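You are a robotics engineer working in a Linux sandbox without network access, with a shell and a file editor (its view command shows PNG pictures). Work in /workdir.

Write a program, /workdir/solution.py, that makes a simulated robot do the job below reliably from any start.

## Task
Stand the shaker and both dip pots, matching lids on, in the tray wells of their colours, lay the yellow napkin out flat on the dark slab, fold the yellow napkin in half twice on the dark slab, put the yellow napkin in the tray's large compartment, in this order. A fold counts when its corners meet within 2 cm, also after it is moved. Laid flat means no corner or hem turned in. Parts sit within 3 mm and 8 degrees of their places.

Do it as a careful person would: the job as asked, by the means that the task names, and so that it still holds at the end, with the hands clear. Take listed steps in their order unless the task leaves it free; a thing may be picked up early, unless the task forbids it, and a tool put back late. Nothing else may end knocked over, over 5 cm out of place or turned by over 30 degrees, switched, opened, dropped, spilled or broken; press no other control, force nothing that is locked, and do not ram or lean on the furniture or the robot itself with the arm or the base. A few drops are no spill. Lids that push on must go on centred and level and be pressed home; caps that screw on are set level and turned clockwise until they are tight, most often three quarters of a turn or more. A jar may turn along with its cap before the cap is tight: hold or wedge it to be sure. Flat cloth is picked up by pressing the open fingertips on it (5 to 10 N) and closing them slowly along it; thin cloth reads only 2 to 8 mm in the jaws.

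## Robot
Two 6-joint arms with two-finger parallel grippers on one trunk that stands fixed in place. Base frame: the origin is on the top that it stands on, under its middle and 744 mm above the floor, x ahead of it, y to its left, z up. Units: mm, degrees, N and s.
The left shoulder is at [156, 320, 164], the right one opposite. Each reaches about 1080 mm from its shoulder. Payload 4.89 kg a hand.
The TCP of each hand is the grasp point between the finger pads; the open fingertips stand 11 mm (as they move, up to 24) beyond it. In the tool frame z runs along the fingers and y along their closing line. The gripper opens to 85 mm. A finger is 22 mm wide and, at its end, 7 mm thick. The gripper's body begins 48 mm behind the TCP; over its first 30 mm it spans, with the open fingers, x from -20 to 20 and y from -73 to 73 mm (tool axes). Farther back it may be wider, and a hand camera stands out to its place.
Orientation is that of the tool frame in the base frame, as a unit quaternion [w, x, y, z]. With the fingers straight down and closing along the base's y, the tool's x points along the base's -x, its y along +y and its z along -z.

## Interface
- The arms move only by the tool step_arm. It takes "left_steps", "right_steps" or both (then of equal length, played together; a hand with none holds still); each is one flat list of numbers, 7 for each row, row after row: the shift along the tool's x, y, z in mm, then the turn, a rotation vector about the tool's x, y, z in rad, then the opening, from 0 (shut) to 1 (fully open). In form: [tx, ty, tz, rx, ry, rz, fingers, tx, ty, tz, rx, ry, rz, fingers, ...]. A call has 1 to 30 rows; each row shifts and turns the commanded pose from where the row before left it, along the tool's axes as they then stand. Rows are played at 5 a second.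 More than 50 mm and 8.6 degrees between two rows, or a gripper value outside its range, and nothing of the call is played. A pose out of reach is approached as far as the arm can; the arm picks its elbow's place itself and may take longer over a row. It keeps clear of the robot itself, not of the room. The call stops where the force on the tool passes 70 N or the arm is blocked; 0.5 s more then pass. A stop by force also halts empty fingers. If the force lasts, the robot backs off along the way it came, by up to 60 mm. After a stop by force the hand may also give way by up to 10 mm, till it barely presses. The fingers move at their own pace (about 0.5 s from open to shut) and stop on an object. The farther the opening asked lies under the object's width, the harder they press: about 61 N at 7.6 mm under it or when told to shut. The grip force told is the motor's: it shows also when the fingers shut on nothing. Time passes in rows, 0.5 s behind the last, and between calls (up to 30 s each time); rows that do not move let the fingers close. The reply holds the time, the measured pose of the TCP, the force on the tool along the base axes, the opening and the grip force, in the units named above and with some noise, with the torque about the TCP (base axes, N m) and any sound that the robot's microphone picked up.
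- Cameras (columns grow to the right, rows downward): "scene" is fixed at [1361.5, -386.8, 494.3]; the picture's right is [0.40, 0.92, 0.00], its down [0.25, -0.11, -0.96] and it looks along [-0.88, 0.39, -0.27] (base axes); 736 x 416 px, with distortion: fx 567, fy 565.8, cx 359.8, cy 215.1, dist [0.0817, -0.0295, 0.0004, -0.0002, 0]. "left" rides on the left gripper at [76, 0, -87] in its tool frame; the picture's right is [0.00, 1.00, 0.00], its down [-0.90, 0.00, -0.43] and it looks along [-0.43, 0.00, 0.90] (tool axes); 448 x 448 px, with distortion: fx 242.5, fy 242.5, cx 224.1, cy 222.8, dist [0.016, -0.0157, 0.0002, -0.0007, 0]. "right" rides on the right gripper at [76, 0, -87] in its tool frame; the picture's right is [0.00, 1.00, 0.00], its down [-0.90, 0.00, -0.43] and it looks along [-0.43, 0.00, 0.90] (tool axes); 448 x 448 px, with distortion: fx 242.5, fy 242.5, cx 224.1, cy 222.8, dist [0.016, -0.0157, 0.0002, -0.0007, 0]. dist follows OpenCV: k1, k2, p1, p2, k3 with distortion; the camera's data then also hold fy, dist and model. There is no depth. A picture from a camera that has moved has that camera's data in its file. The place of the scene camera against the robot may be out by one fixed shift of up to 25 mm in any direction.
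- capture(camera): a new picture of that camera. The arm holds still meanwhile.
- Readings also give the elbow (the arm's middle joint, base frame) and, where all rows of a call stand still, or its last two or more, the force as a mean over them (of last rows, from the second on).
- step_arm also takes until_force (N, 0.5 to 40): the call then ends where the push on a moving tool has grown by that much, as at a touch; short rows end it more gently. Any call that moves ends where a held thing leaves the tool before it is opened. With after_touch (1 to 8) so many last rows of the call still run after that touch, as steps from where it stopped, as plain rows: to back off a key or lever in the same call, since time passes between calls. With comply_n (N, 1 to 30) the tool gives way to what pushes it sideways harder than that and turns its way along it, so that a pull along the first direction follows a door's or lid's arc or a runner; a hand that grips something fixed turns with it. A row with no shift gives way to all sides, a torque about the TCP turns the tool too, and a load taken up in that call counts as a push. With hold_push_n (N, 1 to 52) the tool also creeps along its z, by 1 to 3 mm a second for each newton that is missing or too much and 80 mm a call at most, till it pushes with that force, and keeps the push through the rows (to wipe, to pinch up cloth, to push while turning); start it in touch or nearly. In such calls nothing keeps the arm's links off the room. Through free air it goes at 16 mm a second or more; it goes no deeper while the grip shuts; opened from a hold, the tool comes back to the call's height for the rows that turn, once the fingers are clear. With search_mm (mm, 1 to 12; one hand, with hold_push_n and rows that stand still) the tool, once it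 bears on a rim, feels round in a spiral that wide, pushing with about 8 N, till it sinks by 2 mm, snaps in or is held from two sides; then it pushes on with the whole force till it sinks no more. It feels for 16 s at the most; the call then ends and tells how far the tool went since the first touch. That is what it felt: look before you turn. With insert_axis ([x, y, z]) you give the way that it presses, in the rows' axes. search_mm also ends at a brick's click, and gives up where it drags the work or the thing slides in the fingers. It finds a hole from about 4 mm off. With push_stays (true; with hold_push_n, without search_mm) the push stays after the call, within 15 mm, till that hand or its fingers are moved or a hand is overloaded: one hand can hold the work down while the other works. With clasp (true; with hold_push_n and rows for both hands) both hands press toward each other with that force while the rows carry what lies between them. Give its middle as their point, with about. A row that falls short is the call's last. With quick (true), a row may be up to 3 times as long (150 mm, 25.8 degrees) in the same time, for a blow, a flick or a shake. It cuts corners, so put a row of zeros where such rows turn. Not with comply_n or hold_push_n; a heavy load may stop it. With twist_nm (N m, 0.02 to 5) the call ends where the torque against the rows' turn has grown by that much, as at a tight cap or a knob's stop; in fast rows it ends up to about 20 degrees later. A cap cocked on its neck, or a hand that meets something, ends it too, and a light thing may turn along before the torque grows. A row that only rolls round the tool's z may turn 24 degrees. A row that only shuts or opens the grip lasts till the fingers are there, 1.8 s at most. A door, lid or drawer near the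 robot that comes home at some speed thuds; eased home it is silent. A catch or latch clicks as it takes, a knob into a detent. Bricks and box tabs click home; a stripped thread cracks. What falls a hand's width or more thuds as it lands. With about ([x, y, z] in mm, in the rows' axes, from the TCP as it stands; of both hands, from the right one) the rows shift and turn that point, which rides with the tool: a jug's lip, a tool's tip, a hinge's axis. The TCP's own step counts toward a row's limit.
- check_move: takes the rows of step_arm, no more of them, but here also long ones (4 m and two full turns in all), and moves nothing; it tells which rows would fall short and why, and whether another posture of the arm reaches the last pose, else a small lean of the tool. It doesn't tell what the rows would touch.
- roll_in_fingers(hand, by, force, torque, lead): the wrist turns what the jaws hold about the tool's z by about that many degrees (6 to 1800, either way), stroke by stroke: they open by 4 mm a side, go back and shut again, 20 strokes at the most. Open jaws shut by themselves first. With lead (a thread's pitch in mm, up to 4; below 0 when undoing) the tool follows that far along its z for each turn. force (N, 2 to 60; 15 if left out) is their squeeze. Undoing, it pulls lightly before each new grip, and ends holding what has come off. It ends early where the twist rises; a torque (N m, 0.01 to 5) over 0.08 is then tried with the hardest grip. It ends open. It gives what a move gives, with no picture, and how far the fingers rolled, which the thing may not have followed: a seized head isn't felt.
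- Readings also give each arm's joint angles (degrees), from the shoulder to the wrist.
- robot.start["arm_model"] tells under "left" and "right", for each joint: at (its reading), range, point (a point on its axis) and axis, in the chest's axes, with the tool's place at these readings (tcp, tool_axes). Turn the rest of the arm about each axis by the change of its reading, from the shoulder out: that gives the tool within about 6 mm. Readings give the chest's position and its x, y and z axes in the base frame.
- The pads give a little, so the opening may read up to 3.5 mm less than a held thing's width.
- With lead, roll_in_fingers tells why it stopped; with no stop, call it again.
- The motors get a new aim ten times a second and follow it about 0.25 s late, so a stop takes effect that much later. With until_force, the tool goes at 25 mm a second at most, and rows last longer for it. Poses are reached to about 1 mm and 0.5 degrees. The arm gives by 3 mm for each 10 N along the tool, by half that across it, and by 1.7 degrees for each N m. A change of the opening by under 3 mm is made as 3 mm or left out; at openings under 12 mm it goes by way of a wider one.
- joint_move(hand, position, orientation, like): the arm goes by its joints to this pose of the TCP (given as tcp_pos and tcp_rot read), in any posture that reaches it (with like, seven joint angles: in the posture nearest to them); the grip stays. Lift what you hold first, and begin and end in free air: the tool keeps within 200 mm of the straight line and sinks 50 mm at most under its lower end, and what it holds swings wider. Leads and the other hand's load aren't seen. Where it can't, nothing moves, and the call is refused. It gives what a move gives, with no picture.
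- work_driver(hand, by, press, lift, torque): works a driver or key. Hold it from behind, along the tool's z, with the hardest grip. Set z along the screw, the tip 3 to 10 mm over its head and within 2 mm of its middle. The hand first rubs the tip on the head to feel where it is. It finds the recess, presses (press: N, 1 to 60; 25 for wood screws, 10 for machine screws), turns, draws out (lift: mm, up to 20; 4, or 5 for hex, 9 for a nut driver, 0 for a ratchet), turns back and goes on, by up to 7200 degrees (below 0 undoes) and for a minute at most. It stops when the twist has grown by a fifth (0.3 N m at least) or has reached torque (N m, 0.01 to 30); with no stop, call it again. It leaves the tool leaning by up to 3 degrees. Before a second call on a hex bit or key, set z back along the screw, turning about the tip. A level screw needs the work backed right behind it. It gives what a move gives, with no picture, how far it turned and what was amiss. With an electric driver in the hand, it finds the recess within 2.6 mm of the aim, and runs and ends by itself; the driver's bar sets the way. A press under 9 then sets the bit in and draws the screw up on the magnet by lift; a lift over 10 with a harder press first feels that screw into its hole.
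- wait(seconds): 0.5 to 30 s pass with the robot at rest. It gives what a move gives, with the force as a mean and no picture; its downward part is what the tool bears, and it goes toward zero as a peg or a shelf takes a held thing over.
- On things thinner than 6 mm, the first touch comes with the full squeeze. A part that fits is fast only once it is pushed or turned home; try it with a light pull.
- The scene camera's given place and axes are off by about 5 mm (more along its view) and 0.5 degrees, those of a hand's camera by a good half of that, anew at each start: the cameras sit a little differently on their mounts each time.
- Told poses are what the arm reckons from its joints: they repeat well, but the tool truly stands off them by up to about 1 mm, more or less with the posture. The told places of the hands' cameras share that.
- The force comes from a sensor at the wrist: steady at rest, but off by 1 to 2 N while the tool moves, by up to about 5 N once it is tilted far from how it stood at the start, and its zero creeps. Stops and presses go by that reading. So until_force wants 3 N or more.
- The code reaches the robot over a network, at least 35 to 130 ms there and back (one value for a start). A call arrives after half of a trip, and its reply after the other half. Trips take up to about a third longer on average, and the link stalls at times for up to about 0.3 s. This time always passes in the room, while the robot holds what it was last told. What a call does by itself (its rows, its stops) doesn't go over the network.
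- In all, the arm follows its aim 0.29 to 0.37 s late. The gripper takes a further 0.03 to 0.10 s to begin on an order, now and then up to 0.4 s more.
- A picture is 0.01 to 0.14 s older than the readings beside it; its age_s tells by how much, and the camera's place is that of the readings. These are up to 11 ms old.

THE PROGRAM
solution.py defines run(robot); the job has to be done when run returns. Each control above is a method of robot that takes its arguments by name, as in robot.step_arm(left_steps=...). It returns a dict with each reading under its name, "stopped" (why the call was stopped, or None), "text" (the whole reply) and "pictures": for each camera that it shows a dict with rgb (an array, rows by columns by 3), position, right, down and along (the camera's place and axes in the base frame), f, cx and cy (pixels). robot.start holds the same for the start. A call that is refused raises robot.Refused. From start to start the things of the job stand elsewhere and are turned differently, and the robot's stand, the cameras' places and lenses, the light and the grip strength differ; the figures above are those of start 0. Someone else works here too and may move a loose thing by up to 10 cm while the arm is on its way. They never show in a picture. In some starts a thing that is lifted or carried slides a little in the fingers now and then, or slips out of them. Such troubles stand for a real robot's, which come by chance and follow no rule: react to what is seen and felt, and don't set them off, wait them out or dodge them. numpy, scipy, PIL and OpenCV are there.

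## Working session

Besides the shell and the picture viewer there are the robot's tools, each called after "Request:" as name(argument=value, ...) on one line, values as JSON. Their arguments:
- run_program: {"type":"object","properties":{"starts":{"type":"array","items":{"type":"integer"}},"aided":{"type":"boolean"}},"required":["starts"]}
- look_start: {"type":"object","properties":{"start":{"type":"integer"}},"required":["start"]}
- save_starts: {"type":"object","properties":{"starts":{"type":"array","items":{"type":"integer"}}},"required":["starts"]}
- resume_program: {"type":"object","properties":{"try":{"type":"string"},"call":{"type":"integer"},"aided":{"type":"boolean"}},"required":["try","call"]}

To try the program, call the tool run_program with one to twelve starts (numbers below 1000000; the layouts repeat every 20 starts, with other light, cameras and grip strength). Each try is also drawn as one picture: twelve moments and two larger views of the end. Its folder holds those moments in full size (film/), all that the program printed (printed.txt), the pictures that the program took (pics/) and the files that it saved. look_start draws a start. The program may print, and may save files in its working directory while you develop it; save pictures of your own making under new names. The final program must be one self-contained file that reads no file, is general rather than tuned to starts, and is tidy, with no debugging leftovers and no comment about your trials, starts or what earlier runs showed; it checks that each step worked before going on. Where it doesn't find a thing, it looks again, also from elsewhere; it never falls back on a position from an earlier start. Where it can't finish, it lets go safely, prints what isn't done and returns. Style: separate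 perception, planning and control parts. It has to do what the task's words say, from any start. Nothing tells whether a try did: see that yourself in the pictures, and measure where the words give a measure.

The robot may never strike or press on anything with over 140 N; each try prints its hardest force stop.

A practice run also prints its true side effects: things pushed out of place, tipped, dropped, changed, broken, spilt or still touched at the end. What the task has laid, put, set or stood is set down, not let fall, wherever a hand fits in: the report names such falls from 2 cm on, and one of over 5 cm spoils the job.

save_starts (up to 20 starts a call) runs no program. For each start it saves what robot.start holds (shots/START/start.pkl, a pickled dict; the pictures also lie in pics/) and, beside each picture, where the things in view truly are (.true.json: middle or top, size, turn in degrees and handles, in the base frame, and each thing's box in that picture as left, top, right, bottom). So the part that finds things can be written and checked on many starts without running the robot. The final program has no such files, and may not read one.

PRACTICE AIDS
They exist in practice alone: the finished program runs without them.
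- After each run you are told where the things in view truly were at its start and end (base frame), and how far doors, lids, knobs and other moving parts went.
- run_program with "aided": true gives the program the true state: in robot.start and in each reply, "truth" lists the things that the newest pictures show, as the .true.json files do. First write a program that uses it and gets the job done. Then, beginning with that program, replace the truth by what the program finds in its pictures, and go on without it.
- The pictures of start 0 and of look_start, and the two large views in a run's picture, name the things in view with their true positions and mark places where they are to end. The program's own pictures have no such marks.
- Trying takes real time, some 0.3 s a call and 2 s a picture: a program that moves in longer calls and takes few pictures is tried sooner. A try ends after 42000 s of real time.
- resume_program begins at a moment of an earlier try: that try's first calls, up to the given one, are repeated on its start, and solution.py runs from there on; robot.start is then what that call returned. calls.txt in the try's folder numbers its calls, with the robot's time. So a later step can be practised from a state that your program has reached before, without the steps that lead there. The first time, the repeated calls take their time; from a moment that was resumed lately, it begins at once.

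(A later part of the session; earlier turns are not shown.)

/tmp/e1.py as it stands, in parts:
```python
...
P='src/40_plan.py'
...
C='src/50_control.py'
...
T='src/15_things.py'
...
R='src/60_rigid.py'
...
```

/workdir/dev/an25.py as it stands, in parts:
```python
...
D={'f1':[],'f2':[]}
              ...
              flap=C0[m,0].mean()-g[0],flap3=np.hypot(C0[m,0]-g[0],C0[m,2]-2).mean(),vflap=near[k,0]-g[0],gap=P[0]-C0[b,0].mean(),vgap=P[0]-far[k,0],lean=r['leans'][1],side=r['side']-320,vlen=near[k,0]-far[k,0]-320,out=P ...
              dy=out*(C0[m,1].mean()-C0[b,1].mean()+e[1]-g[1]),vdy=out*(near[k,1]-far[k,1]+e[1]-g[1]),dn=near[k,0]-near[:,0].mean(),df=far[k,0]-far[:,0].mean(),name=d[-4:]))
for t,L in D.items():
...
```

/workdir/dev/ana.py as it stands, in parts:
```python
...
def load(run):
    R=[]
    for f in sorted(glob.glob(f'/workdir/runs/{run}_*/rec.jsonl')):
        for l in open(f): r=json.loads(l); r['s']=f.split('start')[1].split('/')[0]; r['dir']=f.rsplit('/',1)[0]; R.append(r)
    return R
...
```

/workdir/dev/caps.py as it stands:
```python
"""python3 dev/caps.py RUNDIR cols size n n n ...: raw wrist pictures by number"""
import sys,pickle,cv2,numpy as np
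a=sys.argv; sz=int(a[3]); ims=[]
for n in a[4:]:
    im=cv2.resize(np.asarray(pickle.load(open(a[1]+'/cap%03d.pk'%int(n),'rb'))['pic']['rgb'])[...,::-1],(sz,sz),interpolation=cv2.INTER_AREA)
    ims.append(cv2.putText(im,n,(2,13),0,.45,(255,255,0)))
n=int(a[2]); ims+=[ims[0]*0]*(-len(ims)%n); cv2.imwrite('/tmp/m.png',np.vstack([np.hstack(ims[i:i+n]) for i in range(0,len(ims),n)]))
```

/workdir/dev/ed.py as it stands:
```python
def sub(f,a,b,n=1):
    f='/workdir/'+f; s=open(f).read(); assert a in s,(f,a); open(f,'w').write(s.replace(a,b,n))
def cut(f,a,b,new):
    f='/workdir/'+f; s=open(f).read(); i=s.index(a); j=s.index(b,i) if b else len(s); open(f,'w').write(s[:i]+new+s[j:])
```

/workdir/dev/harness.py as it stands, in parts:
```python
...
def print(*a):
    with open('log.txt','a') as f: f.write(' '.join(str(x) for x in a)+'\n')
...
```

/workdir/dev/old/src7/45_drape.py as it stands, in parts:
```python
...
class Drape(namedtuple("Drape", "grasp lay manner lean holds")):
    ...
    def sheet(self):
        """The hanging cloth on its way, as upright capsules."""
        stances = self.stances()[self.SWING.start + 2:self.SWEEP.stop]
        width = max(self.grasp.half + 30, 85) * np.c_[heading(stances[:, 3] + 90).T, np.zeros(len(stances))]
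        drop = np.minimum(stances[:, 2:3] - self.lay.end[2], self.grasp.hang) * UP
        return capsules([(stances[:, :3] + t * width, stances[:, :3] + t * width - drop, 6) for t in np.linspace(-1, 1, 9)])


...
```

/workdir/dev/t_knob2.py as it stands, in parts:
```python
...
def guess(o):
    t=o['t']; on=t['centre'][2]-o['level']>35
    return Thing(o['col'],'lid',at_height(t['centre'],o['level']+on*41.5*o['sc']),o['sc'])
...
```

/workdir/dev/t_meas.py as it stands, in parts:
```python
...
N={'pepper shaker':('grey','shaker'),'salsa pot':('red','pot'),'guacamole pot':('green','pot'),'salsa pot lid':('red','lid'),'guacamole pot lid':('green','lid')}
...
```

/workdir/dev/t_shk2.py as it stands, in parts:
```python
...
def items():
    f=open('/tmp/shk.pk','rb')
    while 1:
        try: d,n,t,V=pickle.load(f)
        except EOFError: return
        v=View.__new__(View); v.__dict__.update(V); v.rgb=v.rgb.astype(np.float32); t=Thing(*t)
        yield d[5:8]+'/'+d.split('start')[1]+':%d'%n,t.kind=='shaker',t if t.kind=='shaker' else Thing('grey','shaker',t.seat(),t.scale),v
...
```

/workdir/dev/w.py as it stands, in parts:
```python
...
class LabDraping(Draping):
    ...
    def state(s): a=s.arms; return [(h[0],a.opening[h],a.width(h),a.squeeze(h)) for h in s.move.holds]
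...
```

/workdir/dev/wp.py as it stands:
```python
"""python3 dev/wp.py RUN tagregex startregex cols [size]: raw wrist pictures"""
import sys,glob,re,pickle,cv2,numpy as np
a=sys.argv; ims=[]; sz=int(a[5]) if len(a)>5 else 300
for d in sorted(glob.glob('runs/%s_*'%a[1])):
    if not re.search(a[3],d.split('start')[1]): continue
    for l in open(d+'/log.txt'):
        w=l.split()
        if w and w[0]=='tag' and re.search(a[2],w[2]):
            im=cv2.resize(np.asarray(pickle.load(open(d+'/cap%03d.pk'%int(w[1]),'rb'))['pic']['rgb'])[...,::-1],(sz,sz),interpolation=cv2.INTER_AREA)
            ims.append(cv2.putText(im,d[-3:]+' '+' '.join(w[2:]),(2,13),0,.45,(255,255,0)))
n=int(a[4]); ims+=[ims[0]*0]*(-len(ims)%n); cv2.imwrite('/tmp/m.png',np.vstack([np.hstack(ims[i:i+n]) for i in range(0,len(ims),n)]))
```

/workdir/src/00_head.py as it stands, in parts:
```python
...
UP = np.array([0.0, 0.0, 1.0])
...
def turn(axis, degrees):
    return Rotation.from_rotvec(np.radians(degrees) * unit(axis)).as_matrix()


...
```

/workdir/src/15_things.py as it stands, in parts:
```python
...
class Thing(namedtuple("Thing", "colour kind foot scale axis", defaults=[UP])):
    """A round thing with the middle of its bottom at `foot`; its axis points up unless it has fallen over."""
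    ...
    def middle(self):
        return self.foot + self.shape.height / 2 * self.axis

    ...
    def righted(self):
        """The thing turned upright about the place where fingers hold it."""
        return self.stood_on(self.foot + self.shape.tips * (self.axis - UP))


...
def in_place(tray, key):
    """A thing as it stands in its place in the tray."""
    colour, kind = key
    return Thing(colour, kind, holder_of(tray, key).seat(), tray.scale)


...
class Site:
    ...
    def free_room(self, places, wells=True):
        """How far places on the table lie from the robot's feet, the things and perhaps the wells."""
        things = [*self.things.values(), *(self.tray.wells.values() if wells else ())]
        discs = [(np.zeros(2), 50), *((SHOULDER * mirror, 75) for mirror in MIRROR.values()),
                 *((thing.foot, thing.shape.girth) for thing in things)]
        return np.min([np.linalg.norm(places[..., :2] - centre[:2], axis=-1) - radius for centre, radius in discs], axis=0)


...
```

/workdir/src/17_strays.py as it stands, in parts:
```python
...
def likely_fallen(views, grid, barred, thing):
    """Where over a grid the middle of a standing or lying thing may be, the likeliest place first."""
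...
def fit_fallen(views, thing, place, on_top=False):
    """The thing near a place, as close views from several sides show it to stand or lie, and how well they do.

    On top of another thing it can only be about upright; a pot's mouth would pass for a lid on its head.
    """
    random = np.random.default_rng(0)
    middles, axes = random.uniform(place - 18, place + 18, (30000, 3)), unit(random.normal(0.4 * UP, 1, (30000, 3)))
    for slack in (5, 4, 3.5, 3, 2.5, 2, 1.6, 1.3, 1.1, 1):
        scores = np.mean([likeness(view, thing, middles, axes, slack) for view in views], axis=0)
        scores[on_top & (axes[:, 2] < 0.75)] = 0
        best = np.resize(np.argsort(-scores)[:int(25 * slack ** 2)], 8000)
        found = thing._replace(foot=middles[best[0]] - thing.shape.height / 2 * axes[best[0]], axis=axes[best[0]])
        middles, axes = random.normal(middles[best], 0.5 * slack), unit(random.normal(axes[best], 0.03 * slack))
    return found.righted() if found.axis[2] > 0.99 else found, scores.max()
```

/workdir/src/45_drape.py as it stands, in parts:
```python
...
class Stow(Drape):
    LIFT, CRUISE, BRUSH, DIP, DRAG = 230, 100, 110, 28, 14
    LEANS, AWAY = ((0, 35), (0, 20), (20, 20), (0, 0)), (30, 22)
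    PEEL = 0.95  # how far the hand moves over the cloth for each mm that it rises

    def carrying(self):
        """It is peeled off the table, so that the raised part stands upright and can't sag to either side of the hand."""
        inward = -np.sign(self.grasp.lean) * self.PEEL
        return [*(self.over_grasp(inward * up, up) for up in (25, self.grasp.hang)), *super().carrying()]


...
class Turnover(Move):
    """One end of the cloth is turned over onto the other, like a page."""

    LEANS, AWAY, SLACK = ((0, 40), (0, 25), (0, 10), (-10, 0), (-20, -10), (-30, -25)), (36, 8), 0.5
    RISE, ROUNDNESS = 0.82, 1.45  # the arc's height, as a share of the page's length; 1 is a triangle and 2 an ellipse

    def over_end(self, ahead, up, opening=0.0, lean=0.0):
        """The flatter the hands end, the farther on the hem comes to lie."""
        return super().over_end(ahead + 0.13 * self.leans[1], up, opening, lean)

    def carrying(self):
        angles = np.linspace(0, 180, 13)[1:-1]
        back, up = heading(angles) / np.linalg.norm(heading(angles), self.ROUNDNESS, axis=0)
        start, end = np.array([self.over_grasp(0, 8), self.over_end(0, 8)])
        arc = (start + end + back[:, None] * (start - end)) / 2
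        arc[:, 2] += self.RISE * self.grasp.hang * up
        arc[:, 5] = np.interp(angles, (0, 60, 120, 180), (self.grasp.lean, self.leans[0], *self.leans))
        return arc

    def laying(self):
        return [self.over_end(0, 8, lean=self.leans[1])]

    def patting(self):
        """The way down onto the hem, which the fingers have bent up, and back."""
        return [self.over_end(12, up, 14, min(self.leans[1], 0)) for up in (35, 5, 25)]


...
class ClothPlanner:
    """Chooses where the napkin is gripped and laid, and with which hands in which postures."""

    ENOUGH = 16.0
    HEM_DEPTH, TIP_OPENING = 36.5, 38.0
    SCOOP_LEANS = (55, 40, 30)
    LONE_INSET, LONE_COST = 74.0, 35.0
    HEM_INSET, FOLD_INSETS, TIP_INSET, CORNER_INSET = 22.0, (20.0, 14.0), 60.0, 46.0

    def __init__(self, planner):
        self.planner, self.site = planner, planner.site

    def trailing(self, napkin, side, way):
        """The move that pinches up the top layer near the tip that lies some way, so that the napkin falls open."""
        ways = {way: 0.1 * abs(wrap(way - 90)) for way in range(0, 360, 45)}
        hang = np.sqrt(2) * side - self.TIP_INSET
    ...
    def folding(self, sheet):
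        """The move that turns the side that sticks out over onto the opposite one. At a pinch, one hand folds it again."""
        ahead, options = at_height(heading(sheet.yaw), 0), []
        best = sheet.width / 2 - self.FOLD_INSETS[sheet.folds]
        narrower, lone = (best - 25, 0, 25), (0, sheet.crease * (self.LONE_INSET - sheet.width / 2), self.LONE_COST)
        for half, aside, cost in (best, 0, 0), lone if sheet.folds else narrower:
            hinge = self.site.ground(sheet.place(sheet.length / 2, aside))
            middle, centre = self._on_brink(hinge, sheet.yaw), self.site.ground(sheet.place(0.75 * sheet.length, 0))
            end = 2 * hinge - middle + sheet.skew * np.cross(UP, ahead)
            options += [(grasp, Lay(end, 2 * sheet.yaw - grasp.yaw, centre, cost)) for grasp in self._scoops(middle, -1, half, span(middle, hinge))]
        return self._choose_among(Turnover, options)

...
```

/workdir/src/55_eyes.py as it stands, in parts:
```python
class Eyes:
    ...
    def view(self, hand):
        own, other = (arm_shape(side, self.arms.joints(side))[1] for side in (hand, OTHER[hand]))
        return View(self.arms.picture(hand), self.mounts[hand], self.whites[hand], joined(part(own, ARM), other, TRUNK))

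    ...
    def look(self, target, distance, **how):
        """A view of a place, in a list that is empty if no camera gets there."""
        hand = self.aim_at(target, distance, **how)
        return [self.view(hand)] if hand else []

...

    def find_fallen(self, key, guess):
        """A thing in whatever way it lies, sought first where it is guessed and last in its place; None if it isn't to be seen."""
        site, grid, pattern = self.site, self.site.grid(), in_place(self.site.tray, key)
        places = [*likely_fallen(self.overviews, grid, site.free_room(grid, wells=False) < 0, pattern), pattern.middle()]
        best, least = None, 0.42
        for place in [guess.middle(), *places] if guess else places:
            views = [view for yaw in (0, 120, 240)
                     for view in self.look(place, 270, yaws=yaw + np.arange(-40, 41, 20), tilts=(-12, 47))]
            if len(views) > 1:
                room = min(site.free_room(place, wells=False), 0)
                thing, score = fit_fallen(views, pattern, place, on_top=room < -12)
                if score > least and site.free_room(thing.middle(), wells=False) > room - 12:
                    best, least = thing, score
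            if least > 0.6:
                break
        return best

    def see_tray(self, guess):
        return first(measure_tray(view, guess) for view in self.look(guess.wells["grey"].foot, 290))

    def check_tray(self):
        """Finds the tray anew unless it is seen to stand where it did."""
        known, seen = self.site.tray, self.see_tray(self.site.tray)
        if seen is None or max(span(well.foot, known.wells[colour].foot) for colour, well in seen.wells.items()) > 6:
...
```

```bash
cd /workdir; cat dev/an23.py | cut -c1-330; cat > /tmp/x.py <<'EOF'
src=open('/workdir/dev/an25.py').read().split('for t,L in D.items()')[0]; exec(src)
for t in D:
  print(t)
  for l in D[t]: print(l['name'],*['%s %.0f'%(k,l[k]) for k in('err','ey','far','farz','near','nearz','flap3','vflap','gap','vgap','lean','vlen','side','out','shift','dy','vdy','dsp')])
EOF
python3 /tmp/x.py 042
```

```text
"""corner offsets through fold 1, fold 2 and stow, in the frame of fold 2 (x: fold direction, y: toward loose side)"""
import sys,glob,json,numpy as np
def hd(a): return np.array([np.cos(np.radians(a)),np.sin(np.radians(a))])
mx=lambda C:max(np.linalg.norm(a-b) for a in C for b in C)
rows=[]
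for run in sys.argv[1:]:
  for d in sorted(glob.glob('/workdir/runs/%s_*'%run)):
    try: R=[json.loads(l) for l in open(d+'/rec.jsonl')]
    except: continue
    for i,r in enumerate(R):
        if r['tag']!='f2' or not r.get('held'): continue
        f1=[x for x in R[:i] if x['tag']=='f1' and x.get('held')]
        if not f1: continue
        f1=f1[-1]; A0,A1=np.array(f1['C0']),np.array(f1['C1']); m1=np.linalg.norm(A1-A0,axis=1)>150
        C0,C1=np.array(r['C0']),np.array(r['C1']); m2=np.linalg.norm(C1-C0,axis=1)>150
        try: order=[int(np.flatnonzero((m1==a)&(m2==b))[0]) for a,b in((0,0),(1,0),(1,1),(0,1))]
        except: continue
        x=-hd(r['slab'][1]); y=np.array([-x[1],x[0]]); y*=np.sign(y@(C1[:,:2].mean(0)-np.mean(r['outline'],0))); F=np.c_[x,y]
        P=(C1[order,:2]-C1[order[0],:2])@F; P0=C0[order,:2]@F
        nx=[(q['tag'],round(mx(np.array(q['C1'])))) for q in R[i+1:i+3] if q['tag'] in('b','in')]
        print(d[14:17],d.split('start')[1].rjust(4),len(r['holds']),'%3d %-9s'%(r['grasp']['lean'],r['leans']),''.join(str(abs(h[2])//15) for h in r['holds'].values()).ljust(2),'pre',*['%3d'%v for v in(*(P0[1]-P0[0]),*(P0[3]-P0[2]))],'| base',*['%3d'%v for v in (C1-C0)[order[0],:2]@F],'|',*['%3d,%3d,%2d '%(*p,z) for p,z in zip(P
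        rows.append([len(r['holds']),*P[1:].ravel(),mx(C1)])
A=np.array(rows)
for k in(1,2):
    B=A[(A[:,0]==k)&(A[:,-1]<40)]
    if len(B): print(k,len(B),B.mean(0).round(1),B.std(0).round(1))
f1
2881 err 4 ey -6 far 3 farz 0 near -0 nearz 1 flap3 24 vflap 24 gap 19 vgap 16 lean 25 vlen 0 side 1 out 24 shift 0 dy -5 vdy -4 dsp 0
2881 err -1 ey -6 far 3 farz 0 near -0 nearz -7 flap3 21 vflap 19 gap 22 vgap 19 lean 25 vlen 1 side 1 out 23 shift 3 dy -3 vdy -3 dsp 0
2903 err 7 ey -4 far 0 farz 2 near -3 nearz -11 flap3 20 vflap 13 gap 14 vgap 14 lean 40 vlen -6 side 4 out 25 shift 4 dy -10 vdy -2 dsp 0
2903 err 2 ey -2 far 3 farz 1 near 1 nearz -2 flap3 23 vflap 23 gap 20 vgap 17 lean 40 vlen 6 side 4 out 22 shift 0 dy -4 vdy -3 dsp 0
2924 err -3 ey 2 far 2 farz 1 near -3 nearz -0 flap3 24 vflap 21 gap 16 vgap 13 lean 25 vlen 1 side -0 out 19 shift 7 dy 7 vdy 10 dsp 0
2924 err -7 ey 6 far 1 farz 3 near -1 nearz -3 flap3 20 vflap 18 gap 19 vgap 18 lean 25 vlen -0 side -0 out 24 shift 12 dy 11 vdy 10 dsp 0
2946 err 2 ey -4 far 1 farz 2 near -5 nearz -11 flap3 21 vflap 12 gap 17 vgap 16 lean 0 vlen -6 side 5 out 21 shift 1 dy 0 vdy -2 dsp 0
2946 err 5 ey -10 far -0 farz 1 near 3 nearz -17 flap3 21 vflap 12 gap 19 vgap 19 lean 0 vlen -3 side 5 out 29 shift 5 dy 1 vdy -1 dsp 0
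2968 err 0 ey -8 far -6 farz 10 near 1 nearz -2 flap3 21 vflap 21 gap 12 vgap 17 lean 25 vlen 1 side -1 out 15 shift 3 dy -5 vdy -4 dsp 0
2968 err -0 ey -2 far 1 farz 1 near 0 nearz 5 flap3 21 vflap 21 gap 18 vgap 17 lean 25 vlen 0 side -1 out 20 shift 2 dy -6 vdy -4 dsp 0
2989 err 4 ey -0 far 0 farz 1 near -6 nearz -11 flap3 23 vflap 12 gap 10 vgap 10 lean 25 vlen -6 side 5 out 14 shift 0 dy -2 vdy -2 dsp 0
2989 err 2 ey -1 far 2 farz 2 near -2 nearz -6 flap3 20 vflap 16 gap 21 vgap 19 lean 25 vlen 1 side 5 out 25 shift 3 dy 2 vdy -1 dsp 0
3010 err 3 ey -3 far 2 farz -0 near -5 nearz -5 flap3 28 vflap 22 gap 21 vgap 20 lean 25 vlen 2 side 3 out 27 shift 2 dy -4 vdy -1 dsp 0
3010 err -0 ey -1 far 1 farz 3 near -0 nearz -1 flap3 20 vflap 20 gap 19 vgap 18 lean 25 vlen 1 side 3 out 23 shift 4 dy 1 vdy -0 dsp 0
3031 err 8 ey -6 far -3 farz 2 near -1 nearz -8 flap3 24 vflap 21 gap 16 vgap 20 lean 25 vlen 4 side 4 out 26 shift 2 dy -7 vdy -5 dsp 0
3031 err 5 ey -2 far -2 farz 0 near -2 nearz -2 flap3 24 vflap 22 gap 17 vgap 18 lean 25 vlen 3 side 4 out 23 shift 2 dy -5 vdy -5 dsp 0
3052 err 9 ey -4 far 1 farz 2 near -4 nearz -7 flap3 25 vflap 19 gap 17 vgap 17 lean 25 vlen -2 side 3 out 26 shift 0 dy -3 vdy -2 dsp 0
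3052 err 2 ey -2 far 1 farz 5 near -3 nearz -5 flap3 23 vflap 18 gap 19 vgap 18 lean 25 vlen 1 side 3 out 26 shift 5 dy 2 vdy -1 dsp 0
3073 err -4 ey -5 far 1 farz 1 near -4 nearz -2 flap3 27 vflap 23 gap 21 vgap 20 lean 40 vlen 2 side 4 out 21 shift 4 dy -4 vdy -1 dsp 0
3073 err 1 ey -1 far 1 farz 2 near -1 nearz -2 flap3 23 vflap 21 gap 17 vgap 15 lean 40 vlen 2 side 4 out 20 shift 2 dy 0 vdy -1 dsp 0
3097 err 4 ey 0 far 1 farz 1 near -5 nearz -8 flap3 25 vflap 18 gap 15 vgap 14 lean 40 vlen -11 side 0 out 19 shift 0 dy -2 vdy -1 dsp 0
3097 err -7 ey 5 far 3 farz 3 near 0 nearz -3 flap3 19 vflap 19 gap 22 vgap 19 lean 40 vlen -1 side 0 out 23 shift 8 dy 5 vdy 1 dsp 0
f2
2881 err -1 ey 2 far 0 farz 7 near 0 nearz -7 flap3 24 vflap 21 gap 16 vgap 16 lean 40 vlen -5 side 1 out 22 shift 7 dy 2 vdy 0 dsp 6
2903 err 2 ey 4 far 3 farz 2 near 2 nearz -6 flap3 26 vflap 26 gap 22 vgap 19 lean 40 vlen 3 side 4 out 26 shift 2 dy 3 vdy -1 dsp 4
2924 err 16 ey -7 far -1 farz 1 near -6 nearz -9 flap3 30 vflap 21 gap 18 vgap 19 lean 10 vlen -6 side -0 out 30 shift -3 dy -4 vdy -1 dsp 8
2946 err 6 ey -2 far -2 farz 2 near -4 nearz -2 flap3 23 vflap 17 gap 16 vgap 18 lean 25 vlen -5 side 5 out 23 shift 1 dy 2 vdy -0 dsp 4
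2968 err 10 ey -15 far -1 farz 4 near 0 nearz 2 flap3 27 vflap 26 gap 24 vgap 25 lean 0 vlen 0 side -1 out 41 shift 7 dy 2 vdy 0 dsp 8
2989 err -1 ey 3 far -1 farz 9 near -1 nearz -9 flap3 24 vflap 20 gap 17 vgap 18 lean 40 vlen 1 side 5 out 22 shift 5 dy 4 vdy 1 dsp 1
3010 err 6 ey 2 far -0 farz 6 near 2 nearz -7 flap3 23 vflap 23 gap 26 vgap 27 lean 0 vlen 1 side 3 out 34 shift 2 dy 5 vdy 2 dsp 1
3031 err 7 ey -1 far -2 farz 1 near -1 nearz -4 flap3 28 vflap 25 gap 18 vgap 20 lean 25 vlen 6 side 4 out 29 shift 3 dy 1 vdy 0 dsp 6
3052 err -1 ey 7 far -1 farz 6 near -2 nearz -8 flap3 24 vflap 19 gap 24 vgap 25 lean 10 vlen -5 side 3 out 28 shift 4 dy 7 vdy 0 dsp 4
3073 err 8 ey 4 far -1 farz 2 near 2 nearz -8 flap3 20 vflap 20 gap 23 vgap 24 lean 0 vlen -2 side 4 out 33 shift 2 dy 6 vdy 1 dsp 1
3097 err -3 ey 1 far 2 farz 10 near 1 nearz -4 flap3 24 vflap 24 gap 21 vgap 20 lean 40 vlen -5 side 0 out 22 shift 5 dy 1 vdy -0 dsp 1
```

```bash
cd /workdir; python3 dev/wp.py 042 '^(a|wrf2|wdf2|f2)$' '2924|2968|3031' 5 336
```

```text
(no output)
```

View /tmp/m.png

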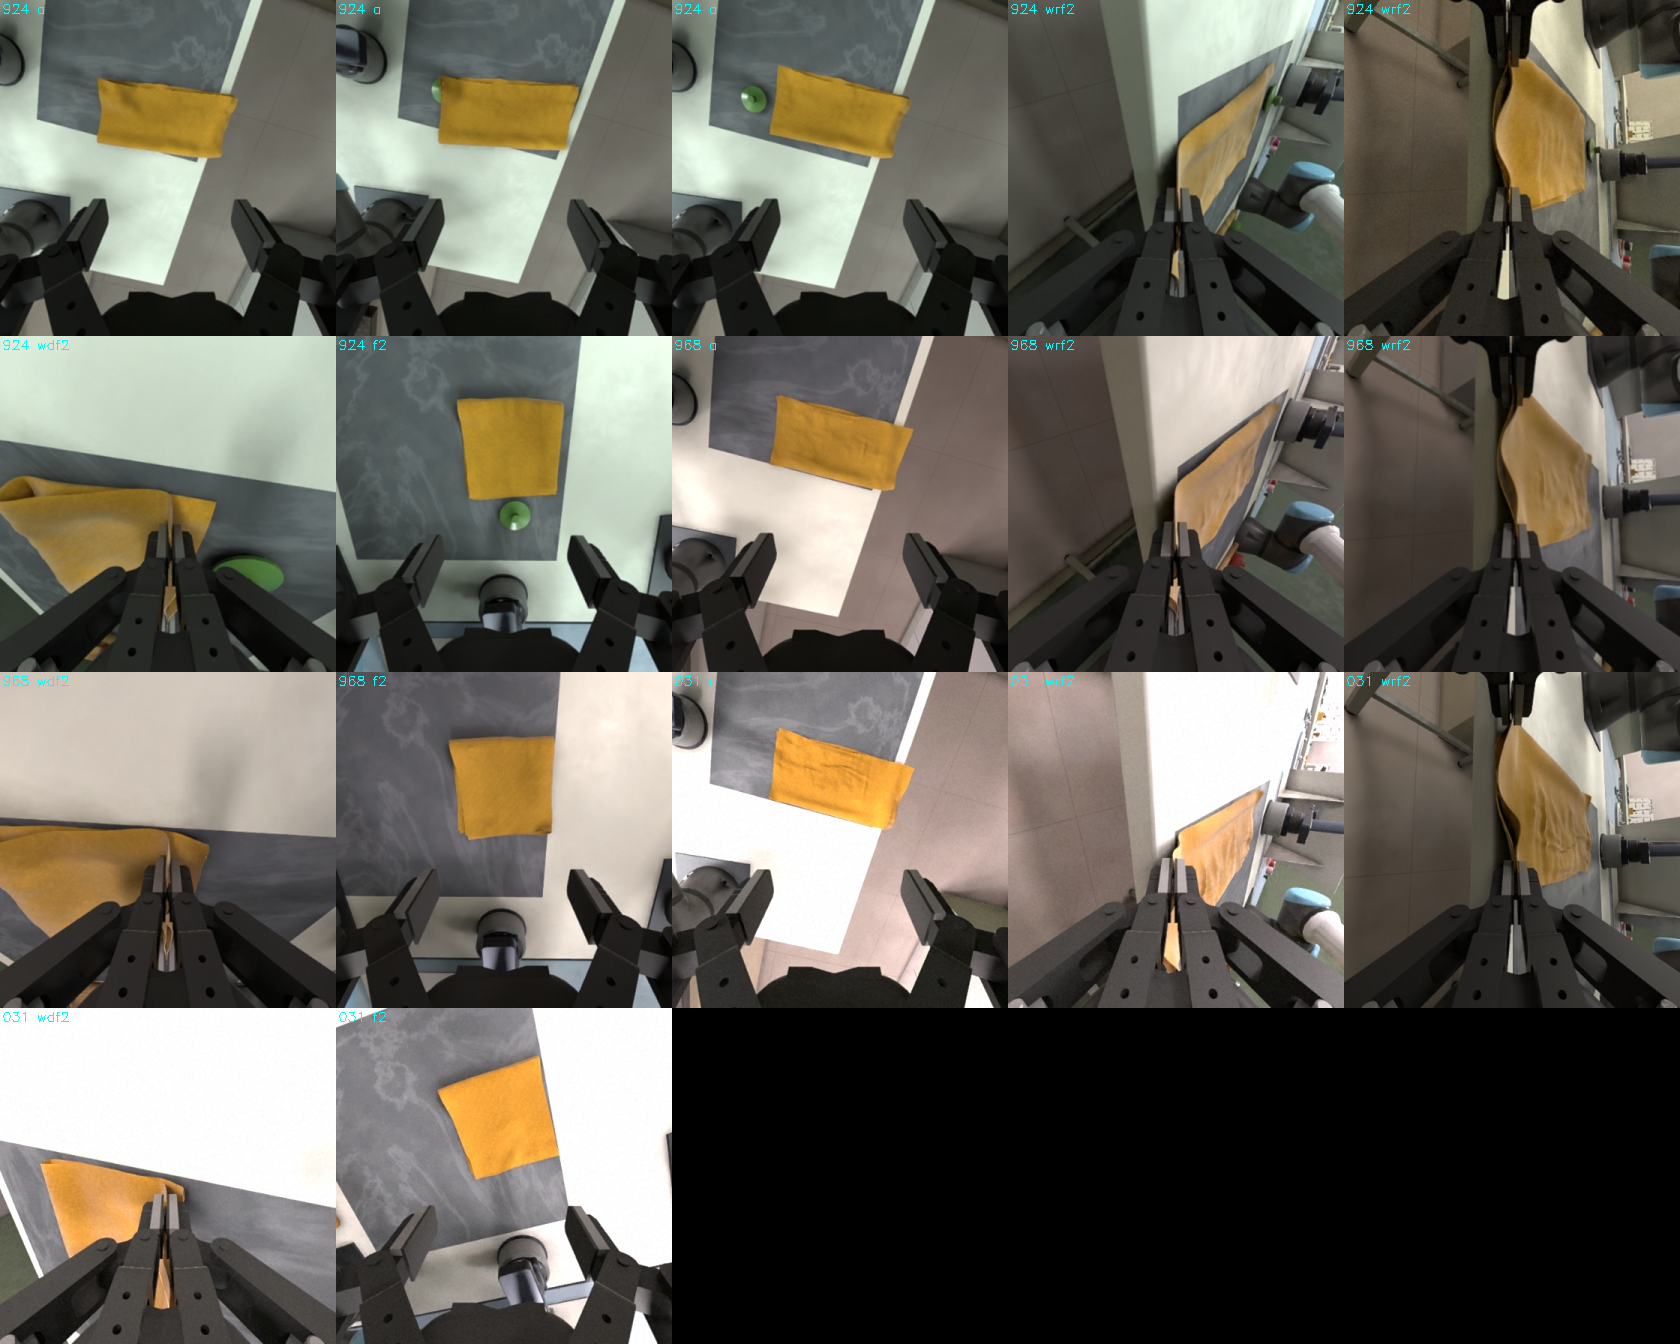

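```bash
cd /workdir; cat > dev/an28.py <<'EOF'
"""fold residuals by lean and tilt"""
src=open('/workdir/dev/an25.py').read().split('for t,L in D.items()')[0].replace("name=d[-4:]","name=d[-4:],tilt=(lambda h:h[0]*h[2]*np.sign(h[1]))(list(r['holds'].values())[abs(Pd[:,1]-far[k,1]).argmin()]),py=out*(Cd[m,1].mean()-P[1]),ry=out*(C1-Cd)[m,1].mean(),rb=(Cd-C1)[b,0].mean(),rby=out*(C1-Cd)[b,1].mean(),fl=np.hypot(*(Cd[m]-P)[:,::2].T).mean(),z1=C1[m,2].max(),w=r['pinches'][-1][abs(Pd[:,1]-far[k,1]).argmin()][2]"); exec(src)
for t,L in D.items():
    L=[l for l in L if abs(l['err'])<28]; V={k:np.array([l[k] for l in L]) for k in L[0]}; globals().update(V); y=err+vgap-vflap-.55*(side-vlen); print(t,len(L))
    f=lambda v,m:'%5.1f±%.1f'%(v[m].mean(),v[m].std())
    for nm,g in(('lean',lean),('tilt',tilt)):
        for v in np.unique(g): m=g==v; print('  ',nm,'%3d n%3d'%(v,m.sum()),'y',f(y,m),'out-fl',f(out-fl,m),'fl-flap3',f(fl-flap3,m),'shift',f(shift,m),'rb',f(rb,m),'ey',f(ey-vdy,m),'ry',f(ry-rby,m),'py',f(py,m),'z',f(z1,m))
EOF
python3 dev/an28.py 035 037 039 040 041 042
```

```text
f1 130
   lean -10 n  6 y   3.4±4.4 out-fl   8.1±2.3 fl-flap3  -3.3±2.5 shift   2.9±2.4 rb  -0.2±0.2 ey  -5.1±4.6 ry   6.6±5.4 py  10.2±14.7 z   7.4±5.3
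   lean   0 n 10 y   0.7±3.7 out-fl   5.2±2.7 fl-flap3  -2.4±2.1 shift   2.5±2.5 rb  -0.4±0.7 ey  -2.2±2.6 ry   1.7±1.3 py  19.1±4.1 z   6.2±3.2
   lean  10 n 14 y   0.8±5.2 out-fl   4.5±2.6 fl-flap3  -2.6±2.9 shift   2.8±2.8 rb  -0.3±1.1 ey  -3.5±6.3 ry   3.4±2.2 py  11.3±8.5 z   5.8±3.6
   lean  25 n 52 y  -2.0±4.8 out-fl   2.9±3.0 fl-flap3  -2.8±2.8 shift   2.0±3.5 rb  -0.0±0.5 ey  -0.6±3.2 ry   4.1±2.3 py  11.9±7.0 z   5.1±3.3
   lean  40 n 48 y  -3.1±4.2 out-fl   0.5±2.6 fl-flap3  -2.2±2.1 shift   2.3±2.0 rb   1.0±1.0 ey  -1.4±3.5 ry   6.5±4.1 py   9.5±9.1 z   4.0±2.9
   tilt -30 n 32 y  -1.6±4.0 out-fl   4.2±2.9 fl-flap3  -2.6±2.9 shift   3.4±2.4 rb   0.1±0.7 ey  -1.9±4.2 ry   6.4±5.1 py   3.7±6.9 z   4.1±3.2
   tilt -15 n 30 y  -2.4±3.9 out-fl   2.0±2.7 fl-flap3  -2.3±2.5 shift   2.5±1.9 rb   0.5±0.9 ey  -1.6±4.9 ry   6.3±3.1 py   4.3±5.8 z   4.6±3.2
   tilt   0 n 61 y  -1.4±5.5 out-fl   1.6±3.3 fl-flap3  -2.7±2.4 shift   1.4±3.1 rb   0.2±1.1 ey  -1.3±3.3 ry   3.3±2.0 py  17.6±2.9 z   5.8±3.5
   tilt  15 n  6 y  -0.4±5.8 out-fl   6.2±3.9 fl-flap3  -2.9±1.8 shift   4.2±2.0 rb   0.6±1.6 ey  -1.3±2.0 ry   3.8±2.2 py  22.7±3.1 z   2.3±1.5
   tilt  30 n  1 y  -1.8±0.0 out-fl   9.3±0.0 fl-flap3  -1.6±0.0 shift   5.3±0.0 rb   0.0±0.0 ey   2.0±0.0 ry   3.2±0.0 py  24.4±0.0 z  10.2±0.0
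f2 48
   lean -10 n  1 y  -4.2±0.0 out-fl   9.8±0.0 fl-flap3 -12.4±0.0 shift  -0.8±0.0 rb   0.0±0.0 ey  -2.7±0.0 ry   2.4±0.0 py  19.6±0.0 z   3.2±0.0
   lean   0 n  6 y   5.1±4.8 out-fl  15.5±4.1 fl-flap3  -4.7±2.0 shift   4.1±1.8 rb   2.8±2.8 ey  -0.1±7.0 ry  -1.3±4.7 py  21.6±1.7 z   7.2±2.5
   lean  10 n 10 y   2.7±4.3 out-fl  10.1±1.4 fl-flap3  -4.9±2.7 shift   1.7±2.5 rb  -0.2±0.6 ey  -1.3±3.7 ry   1.5±1.7 py  18.2±4.2 z   7.0±3.8
   lean  25 n 13 y  -1.0±6.4 out-fl   6.0±2.2 fl-flap3  -5.7±1.4 shift   1.8±3.2 rb  -0.1±1.8 ey  -0.6±3.9 ry   2.8±1.6 py  19.1±3.2 z   6.8±3.4
   lean  40 n 18 y  -4.7±2.9 out-fl   5.7±1.5 fl-flap3  -5.6±2.1 shift   4.0±2.9 rb   2.1±1.8 ey   1.2±2.9 ry   1.4±1.3 py  21.0±2.2 z   6.4±2.9
   tilt   0 n  1 y   8.7±0.0 out-fl   7.9±0.0 fl-flap3  -3.4±0.0 shift  -2.1±0.0 rb   0.5±0.0 ey  -3.7±0.0 ry   3.1±0.0 py   8.7±0.0 z   3.6±0.0
   tilt  15 n 28 y  -3.0±5.0 out-fl   7.0±3.2 fl-flap3  -5.5±2.1 shift   3.3±2.9 rb   1.0±1.8 ey   1.1±3.6 ry   1.2±1.3 py  21.0±2.1 z   5.6±2.8
   tilt  30 n 19 y   1.6±5.5 out-fl   9.6±4.5 fl-flap3  -5.7±2.6 shift   2.4±3.0 rb   1.3±2.6 ey  -1.4±4.5 ry   1.7±3.6 py  18.9±3.1 z   8.3±3.1
```

```bash
cd /workdir; cat > /tmp/e.py <<'EOF'
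import sys; sys.path.insert(0,'/workdir/dev')
from ed import *
f='src/45_drape.py'
sub(f,'(36, 8), 0.5\n','(36, 8), 0\n')
sub(f,'ahead + 0.13 * self.leans[1]','ahead + 0.17 * self.leans[1]')
sub(f,'end = 2 * hinge - middle + sheet.skew','end = 2 * hinge - middle + self.HEM_CREEPS[sheet.folds] * ahead + sheet.skew')
sub(f,'    LONE_INSET, LONE_COST = 74.0, 35.0\n','    HEM_CREEPS = (2.5, 4.2)  # how far a hem moves on as it is let go, in the first and in the second fold\n    LONE_INSET, LONE_COST = 74.0, 35.0\n')
sub(f,'60.0, 46.0','60.0, 60.0')
sub(f,'''230, 100, 110, 28, 14
    LEANS, AWAY = ((0, 35), (0, 20), (20, 20), (0, 0)), (30, 22)''','''230, 100, 80, 24, 12
    LEANS, AWAY = ((0, 20), (20, 20), (0, 0), (0, 35)), (30, 22)''')
EOF
python3 /tmp/e.py; grep -l "fit_fallen" dev/*.py; sed -n 1,30p dev/t_meas.py | cut -c1-250; grep -nE "cap0(2[0-9]|[3-6][0-9])|Trouble|DROP" runs/042_start3118/log.txt | awk '{printf "%s ", ($3 ~ /cap/) ? $3 substr($4,1,1) : $0}' | cut -c1-900
```

```text
import sys; sys.path.insert(0,'dev')
from data import *
G=src(); globals().update({k:v for k,v in G.items() if k[0]!='_'})
N={'pepper shaker':('grey','shaker'),'salsa pot':('red','pot'),'guacamole pot':('green','pot'),'salsa pot lid':('red','lid'),'guacamole pot lid':('green','lid')}
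def true_things(T):
    tr=T['bamboo tasting tray']; sc=tr['size'][1]/322; A=turn(UP,tr['yaw']); z=tr['foot_top_z'][0]
    out=[Thing(*k,at_height(T[n]['centre'],T[n]['foot_top_z'][0]),sc) for n,k in N.items() if n in T]
    out+=[Thing(c,'well',at_height(tr['centre']+A@[k*74.5,114.4,0]*sc,z),sc) for c,k in(('grey',0),('red',-1),('green',1))]
    return [t for t in out if not any(span(t.foot,o.foot)<10 and o.foot[2]>t.foot[2] for o in out)]
if __name__=='__main__':
  for d in sys.argv[1:]:
    s,C,view=state(d,G); T={}; print(d,s)
    for c in C:
        T.update(c['truth'])
        if 'bamboo tasting tray' not in T: continue
        cam=Camera(c['pic'])
        for t in true_things(T):
            px=cam.pixels(t.circle())
            if abs(px[0]-224)<12 and 150<px[1]<215 and np.linalg.norm(cam.origin-t.circle())<400:
                v=view(c); grid=level_grid(t.foot,59,1.2,t.circle()[2]); near=np.linalg.norm(grid-t.circle(),axis=-1)<14
                (ce,score),=peaks(circle_scores([v],grid,t.shape.radius,t.colour,[1.0])*near,grid,1,1); r=t.shape.radius; ce,share=centre_of_rings(v,ce,r)
                inner,rim=np.nan_to_num(v.colours(ce+r*np.array([0.7,0.93])[:,None,None]*spokes(36)).max(-1),nan=1.0)+1
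                ray=ce-v.origin; u=unit(ray[:2]); e=(ce-t.circle())[:2]
                print(c['n'],c['cam'][0],*t.key,'obl %.2f sc %.2f sh %.2f r %.3f hol %.2f  e %.1f %.1f'%(np.hypot(*ray[:2])/-ray[2],score,share,r/t.shape.radius,np.median(inner/rim),e@u,e@left_of(u)),'' if measure_thing(v,t) else 'FAIL')
cap020l cap021r cap022r cap023r cap024r cap025l cap026r cap027r cap028r cap029r cap030r cap031r cap032r cap033r cap034r cap035r cap036r cap037r cap038r cap039r cap040l 137:Trouble: flipped. cap041l cap042l cap043r cap044l cap045r cap046l cap047r cap048r cap049l cap050r cap051l cap052r cap053r cap054r cap055r cap056l cap057l cap058r cap059l cap060l cap061r cap062l cap063l cap064r cap065l cap066l 210:DROP red lid cap 66 tilt 143 z 2 at [-204. -423.] found (352.7, 17) astray cap067r 220:Trouble: the fingers didn't get round the red lid. cap068l cap069r 273:DROP red lid cap 87 tilt 143 z 2 at [-204. -423.] found (353.5, 20) astray 283:Trouble: the fingers didn't get round the red lid. 336:DROP red lid cap 108 tilt 143 z 2 at [-204. -423.] found (353.4, 19) astray 346:Trouble: the fingers didn't get round the red lid. 407:DROP red lid cap 132 tilt 143 z 2 at [-204. -422.] found (352.8, 19) as
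```

```bash
cd /workdir; python3 dev/caps.py runs/042_start3118 7 224 41 42 43 44 45 $(seq 51 66) 2>&1 | tail -3
```

```text
(no output)
```

View /tmp/m.png

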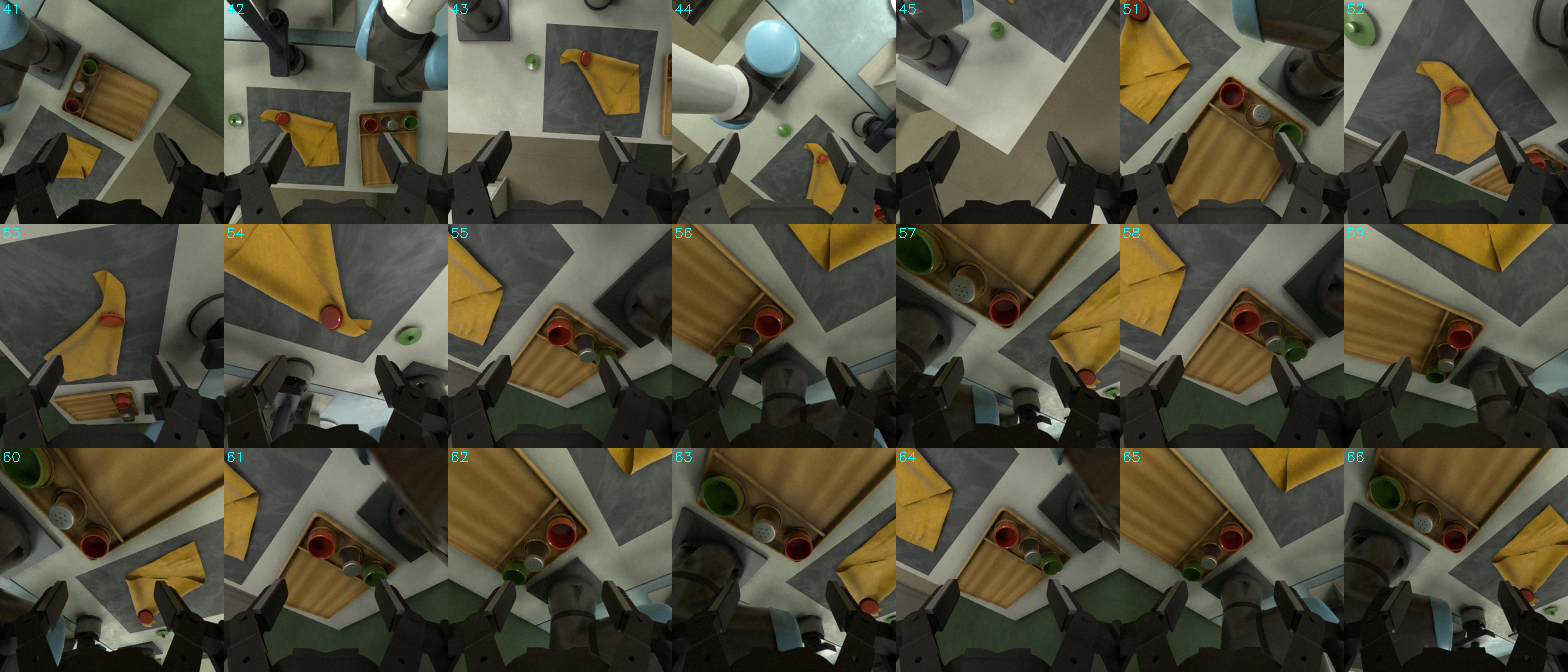

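```bash
cd /workdir; cat > dev/t_fall2.py <<'EOF'
from t_meas import *
# usage: RUNDIR name first:last  -> fit on triples of pictures
d=sys.argv[1]; s,C,view=state('runs/'+d,G); name=sys.argv[2]; a,b=map(int,sys.argv[3].split(':')); T={}
for c in C[:b]: T.update(c['truth'])
sc=T['bamboo tasting tray']['size'][1]/322; pat=Thing(*N[name],np.zeros(3),sc)
for i in range(a,b,3):
    V=[view(c) for c in C if i<=c['n']<i+3]; p=[c for c in C if c['n']==i][0]; R=Rotation.from_quat(np.roll(p['read'][p['cam']+'_tcp_rot'],-1)).as_matrix(); place=np.array(p['pic']['position'])+270*R@turn([0,1,0],-17)@UP
    for top in(False,True):
        th,score=fit_fallen(V,pat,place,top); print(i,'place off %.0f'%np.linalg.norm(place-T[name]['centre']),top,'score %.2f'%score,'err %.1f tilt %.0f/%.0f'%(np.linalg.norm(th.middle()-T[name]['centre']),np.degrees(np.arccos(th.axis[2])),T[name]['tilt']),end=' | ')
    print()
EOF
python3 dev/t_fall2.py 042_start3118 'salsa pot lid' 52:66; python3 dev/t_fall2.py 042_start2924 'guacamole pot lid' 79:93;  python3 dev/t_fall2.py 042_start2881 'salsa pot lid' 54:65; python3 dev/t_fall2.py 042_start3073 'guacamole pot lid' 64:66; grep -h "DROP.*tilt 14" runs/041_*/log.txt | head -4; grep -l "DROP.*tilt 14" runs/041_*/log.txt
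```

```text
52 place off 5 False score 0.43 err 2.3 tilt 142/143 | 52 place off 5 True score 0.33 err 15.3 tilt 39/143 | 
55 place off 327 False score 0.64 err 349.9 tilt 161/143 | 55 place off 327 True score 0.65 err 353.9 tilt 17/143 | 
58 place off 330 False score 0.63 err 350.4 tilt 163/143 | 58 place off 330 True score 0.62 err 352.6 tilt 0/143 | 
61 place off 369 False score 0.62 err 350.4 tilt 163/143 | 61 place off 369 True score 0.65 err 347.7 tilt 19/143 | 
64 place off 352 False score 0.64 err 352.7 tilt 17/143 | 64 place off 352 True score 0.64 err 353.0 tilt 16/143 | 
79 place off 6 False score 0.36 err 1.7 tilt 134/143 | 79 place off 6 True score 0.31 err 7.0 tilt 20/143 | 
82 place off 9 False score 0.36 err 1.8 tilt 136/143 | 82 place off 9 True score 0.30 err 11.5 tilt 25/143 | 
85 place off 315 False score 0.57 err 337.2 tilt 161/143 | 85 place off 315 True score 0.57 err 342.6 tilt 17/143 | 
88 place off 354 False score 0.55 err 338.6 tilt 164/143 | 88 place off 354 True score 0.56 err 344.3 tilt 16/143 | 
91 place off 339 False score 0.55 err 338.0 tilt 0/143 | 91 place off 339 True score 0.56 err 338.0 tilt 0/143 | 
54 place off 545 False score 0.02 err 513.9 tilt 69/0 | 54 place off 545 True score 0.02 err 513.9 tilt 38/0 | 
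57 place off 492 False score 0.00 err 485.8 tilt 42/0 | 57 place off 492 True score 0.00 err 485.8 tilt 42/0 | 
60 place off 88 False score 0.12 err 72.9 tilt 131/0 | 60 place off 88 True score 0.06 err 73.7 tilt 24/0 | 
63 place off 3 False score 0.76 err 1.0 tilt 0/0 | 63 place off 3 True score 0.76 err 0.6 tilt 0/0 | 
64 place off 4 False score 0.62 err 0.7 tilt 15/12 | 64 place off 4 True score 0.63 err 0.8 tilt 15/12 | 
DROP green lid cap 117 tilt 142 z 1 at [-431.   50.] found (0.3, 140) astray
DROP green lid cap 140 tilt 142 z 1 at [-415.   63.] found (2.4, 146) astray
DROP green lid cap 163 tilt 142 z 1 at [-413.   33.] found (1.1, 145) astray
DROP green lid cap 127 tilt 142 z 7 at [-27. -21.] found (1.8, 140) astray
runs/041_start2701/log.txt
runs/041_start2706/log.txt
```

```bash
cd /workdir; cat > /tmp/e.py <<'EOF'
import sys; sys.path.insert(0,'/workdir/dev')
from ed import *
f='src/55_eyes.py'
cut(f,'    def find_fallen(','    def see_tray','''    def find_fallen(self, key, guess):
        """A thing in whatever way it lies, sought first where it is guessed and last in its place; None if it isn't seen."""
        site, grid, pattern = self.site, self.site.grid(), in_place(self.site.tray, key)
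        places = likely_fallen(self.overviews, grid, site.free_room(grid, wells=False) < 0, pattern)
        found = self.best_fallen(pattern, [guess.middle(), *places] if guess else places)
        return found or self.best_fallen(pattern, [pattern.middle()])

    def best_fallen(self, pattern, places):
        """The thing at that one of some places where looks from three sides show it best; None if it is at none."""
        best, least = None, 0.42
        for place in places:
            views = [view for yaw in (0, 120, 240)
                     for view in self.look(place, 270, yaws=yaw + np.arange(-40, 41, 20), tilts=(-12, 47))]
            if len(views) > 1:
                room = min(self.site.free_room(place, wells=False), 0)
                thing, score = fit_fallen(views, pattern, place, on_top=room < -12)
                if score > least and self.site.free_room(thing.middle(), wells=False) > room - 12:
                    best, least = thing, score
            if least > 0.6:
                break
        return best

''')
f='src/17_strays.py'
sub(f,'''    return found.righted() if found.axis[2] > 0.99 else found, scores.max()''','''    shown = 0.68 if found.overturned else 1.0  # such a lid hides its knob
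    return found.righted() if found.axis[2] > 0.99 else found, scores.max() / shown''')
EOF
python3 /tmp/e.py; python3 - <<'EOF'
import pickle,glob
last=None
for f in sorted(glob.glob('/workdir/runs/042_start3052/cap*.pk')):
    t=pickle.load(open(f,'rb'))['truth']
    for n in('bamboo tasting tray',):
        if n in t and t[n]['centre']!=last: last=t[n]['centre']; print(f[-9:],last)
EOF
grep -n -B7 -A1 "didn't get round" runs/042_start3052/log.txt runs/042_start2989/log.txt runs/042_start2881/log.txt | cut -d: -f2- | sed 's/.*log.txt-//' | cut -c1-170; grep -n -B8 "no clear way" runs/042_start3052/log.txt | cut -c1-200
```

```text
cap001.pk [336.0, 546.0, 2.0]
cap115.pk [340.0, 544.0, 2.0]
cap116.pk [344.0, 542.0, 2.0]
cap117.pk [346.0, 541.0, 2.0]
cap118.pk [347.0, 540.0, 2.0]
87-  #89 t169.1 step L [511.5, -116.1, 179.2] F[0.0, -0.1, 0.3] w85.2 g0  
88-  #91 cap035 left
89-  #92 t171.5 step L [464.1, -173.9, 56.9] F[0.0, -0.4, 0.3] w79.2 g0  
90-  #93 t173.5 step L [463.9, -173.6, 30.2] F[-0.1, -0.4, 0.5] w79.2 g0  
91-  #94 t174.9 step L [463.8, -173.7, 30.1] F[-0.2, 0.1, 0.3] w45.2 g0  
92-  #95 t176.5 step L [463.8, -173.7, 30.1] F[-0.5, 0.2, 0.2] w79.2 g0  
93-  #96 t178.5 step L [513.2, -116.0, 179.3] F[-0.5, -0.2, -0.5] w79.2 g0  
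94:Trouble: the fingers didn't get round the red pot.
95-  #97 t179.9 step L [513.0, -116.3, 178.4] F[-0.4, -0.4, 0.2] w85.2 g0 R [193.4, -905.7, 415.1] F[-0.4, 0.5, -0.1] w85.2 g0  
--
68-  #69 t124.0 step R [323.8, -225.1, 189.4] F[-0.3, 0.4, 0.0] w85.0 g0  
69-  #71 cap032 right
70-  #72 t126.1 step R [314.3, -285.0, 90.8] F[-0.3, 0.5, -0.2] w61.2 g0  
71-  #73 t128.0 step R [313.6, -285.5, 63.9] F[-0.5, -0.1, -0.1] w61.2 g0  
72-  #74 t129.6 step R [313.5, -285.4, 63.9] F[-0.3, 0.5, 0.4] w27.3 g0  
73-  #75 t130.9 step R [313.5, -285.4, 63.8] F[-0.3, 0.1, 0.1] w61.2 g0  
74-  #76 t132.6 step R [323.7, -224.1, 190.5] F[-0.4, -0.6, -0.3] w61.2 g0  
75:Trouble: the fingers didn't get round the grey shaker.
76-  #77 t134.0 step L [546.0, 285.8, 415.0] F[0.5, 0.5, 0.4] w85.0 g0 R [323.8, -224.1, 190.2] F[-0.3, -0.4, -0.5] w81.2 g0  
--
130-  #134 t272.3 step L [480.3, -207.2, 181.0] F[-0.2, 0.8, 0.1] w85.2 g0  
131-  #136 cap041 left
132-  #137 t274.6 step L [432.0, -148.2, 63.4] F[0.3, 0.2, 1.0] w39.2 g0  
133-  #138 t276.6 step L [431.1, -148.9, 36.8] F[0.3, 0.0, 0.9] w39.2 g0  
134-  #139 t277.9 step L [431.1, -148.9, 36.8] F[0.2, -0.1, 1.0] w4.8 g0  
135-  #140 t279.5 step L [431.1, -148.9, 36.8] F[0.2, 0.0, 1.0] w39.6 g0  
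136-  #141 t281.4 step L [480.4, -206.8, 180.5] F[-0.2, 1.0, -0.2] w39.6 g0  
137:Trouble: the fingers didn't get round the red lid.
138-  #142 t282.7 step L [480.4, -206.8, 180.3] F[-0.1, 1.0, 0.0] w59.6 g0 R [624.8, -286.1, 498.1] F[0.4, -0.4, -0.2] w84.8 g0  
240-  #246 t536.1 step R [377.2, -126.3, 30.2] F[0.8, 1.0, 4.0] w38.8 g0  
241-  #247 t537.5 step R [377.2, -126.3, 30.2] F[1.3, 0.3, 4.3] w15.2 g70  
242-  #248 t538.7 step R [376.5, -126.0, 55.3] F[0.9, 1.4, 3.0] w15.2 g69  
243-  #249 t540.1 step R [376.4, -125.8, 145.8] F[0.7, 2.2, 3.1] w15.2 g70  
244-  #250 t543.1 step L [496.0, 164.1, 414.7] F[0.2, -0.7, 0.2] w85.2 g0  
245-  #251 t546.4 step R [254.0, 126.1, 166.9] F[-1.0, 0.9, -0.4] w15.2 g69  
246-  #252 t547.5 wait L [496.1, 164.2, 414.7] F[0.1, -0.3, 0.4] w85.2 g0 m0.3 R [254.0, 125.9, 167.0] F[-1.0, 1.0, -0.6] w15.2 g70 m-0.4  
247-  #253 t551.5 step R [377.7, -125.2, 146.3] F[1.0, 1.7, 3.4] w15.2 g70  
248:Trouble: no clear way for the right arm.
```

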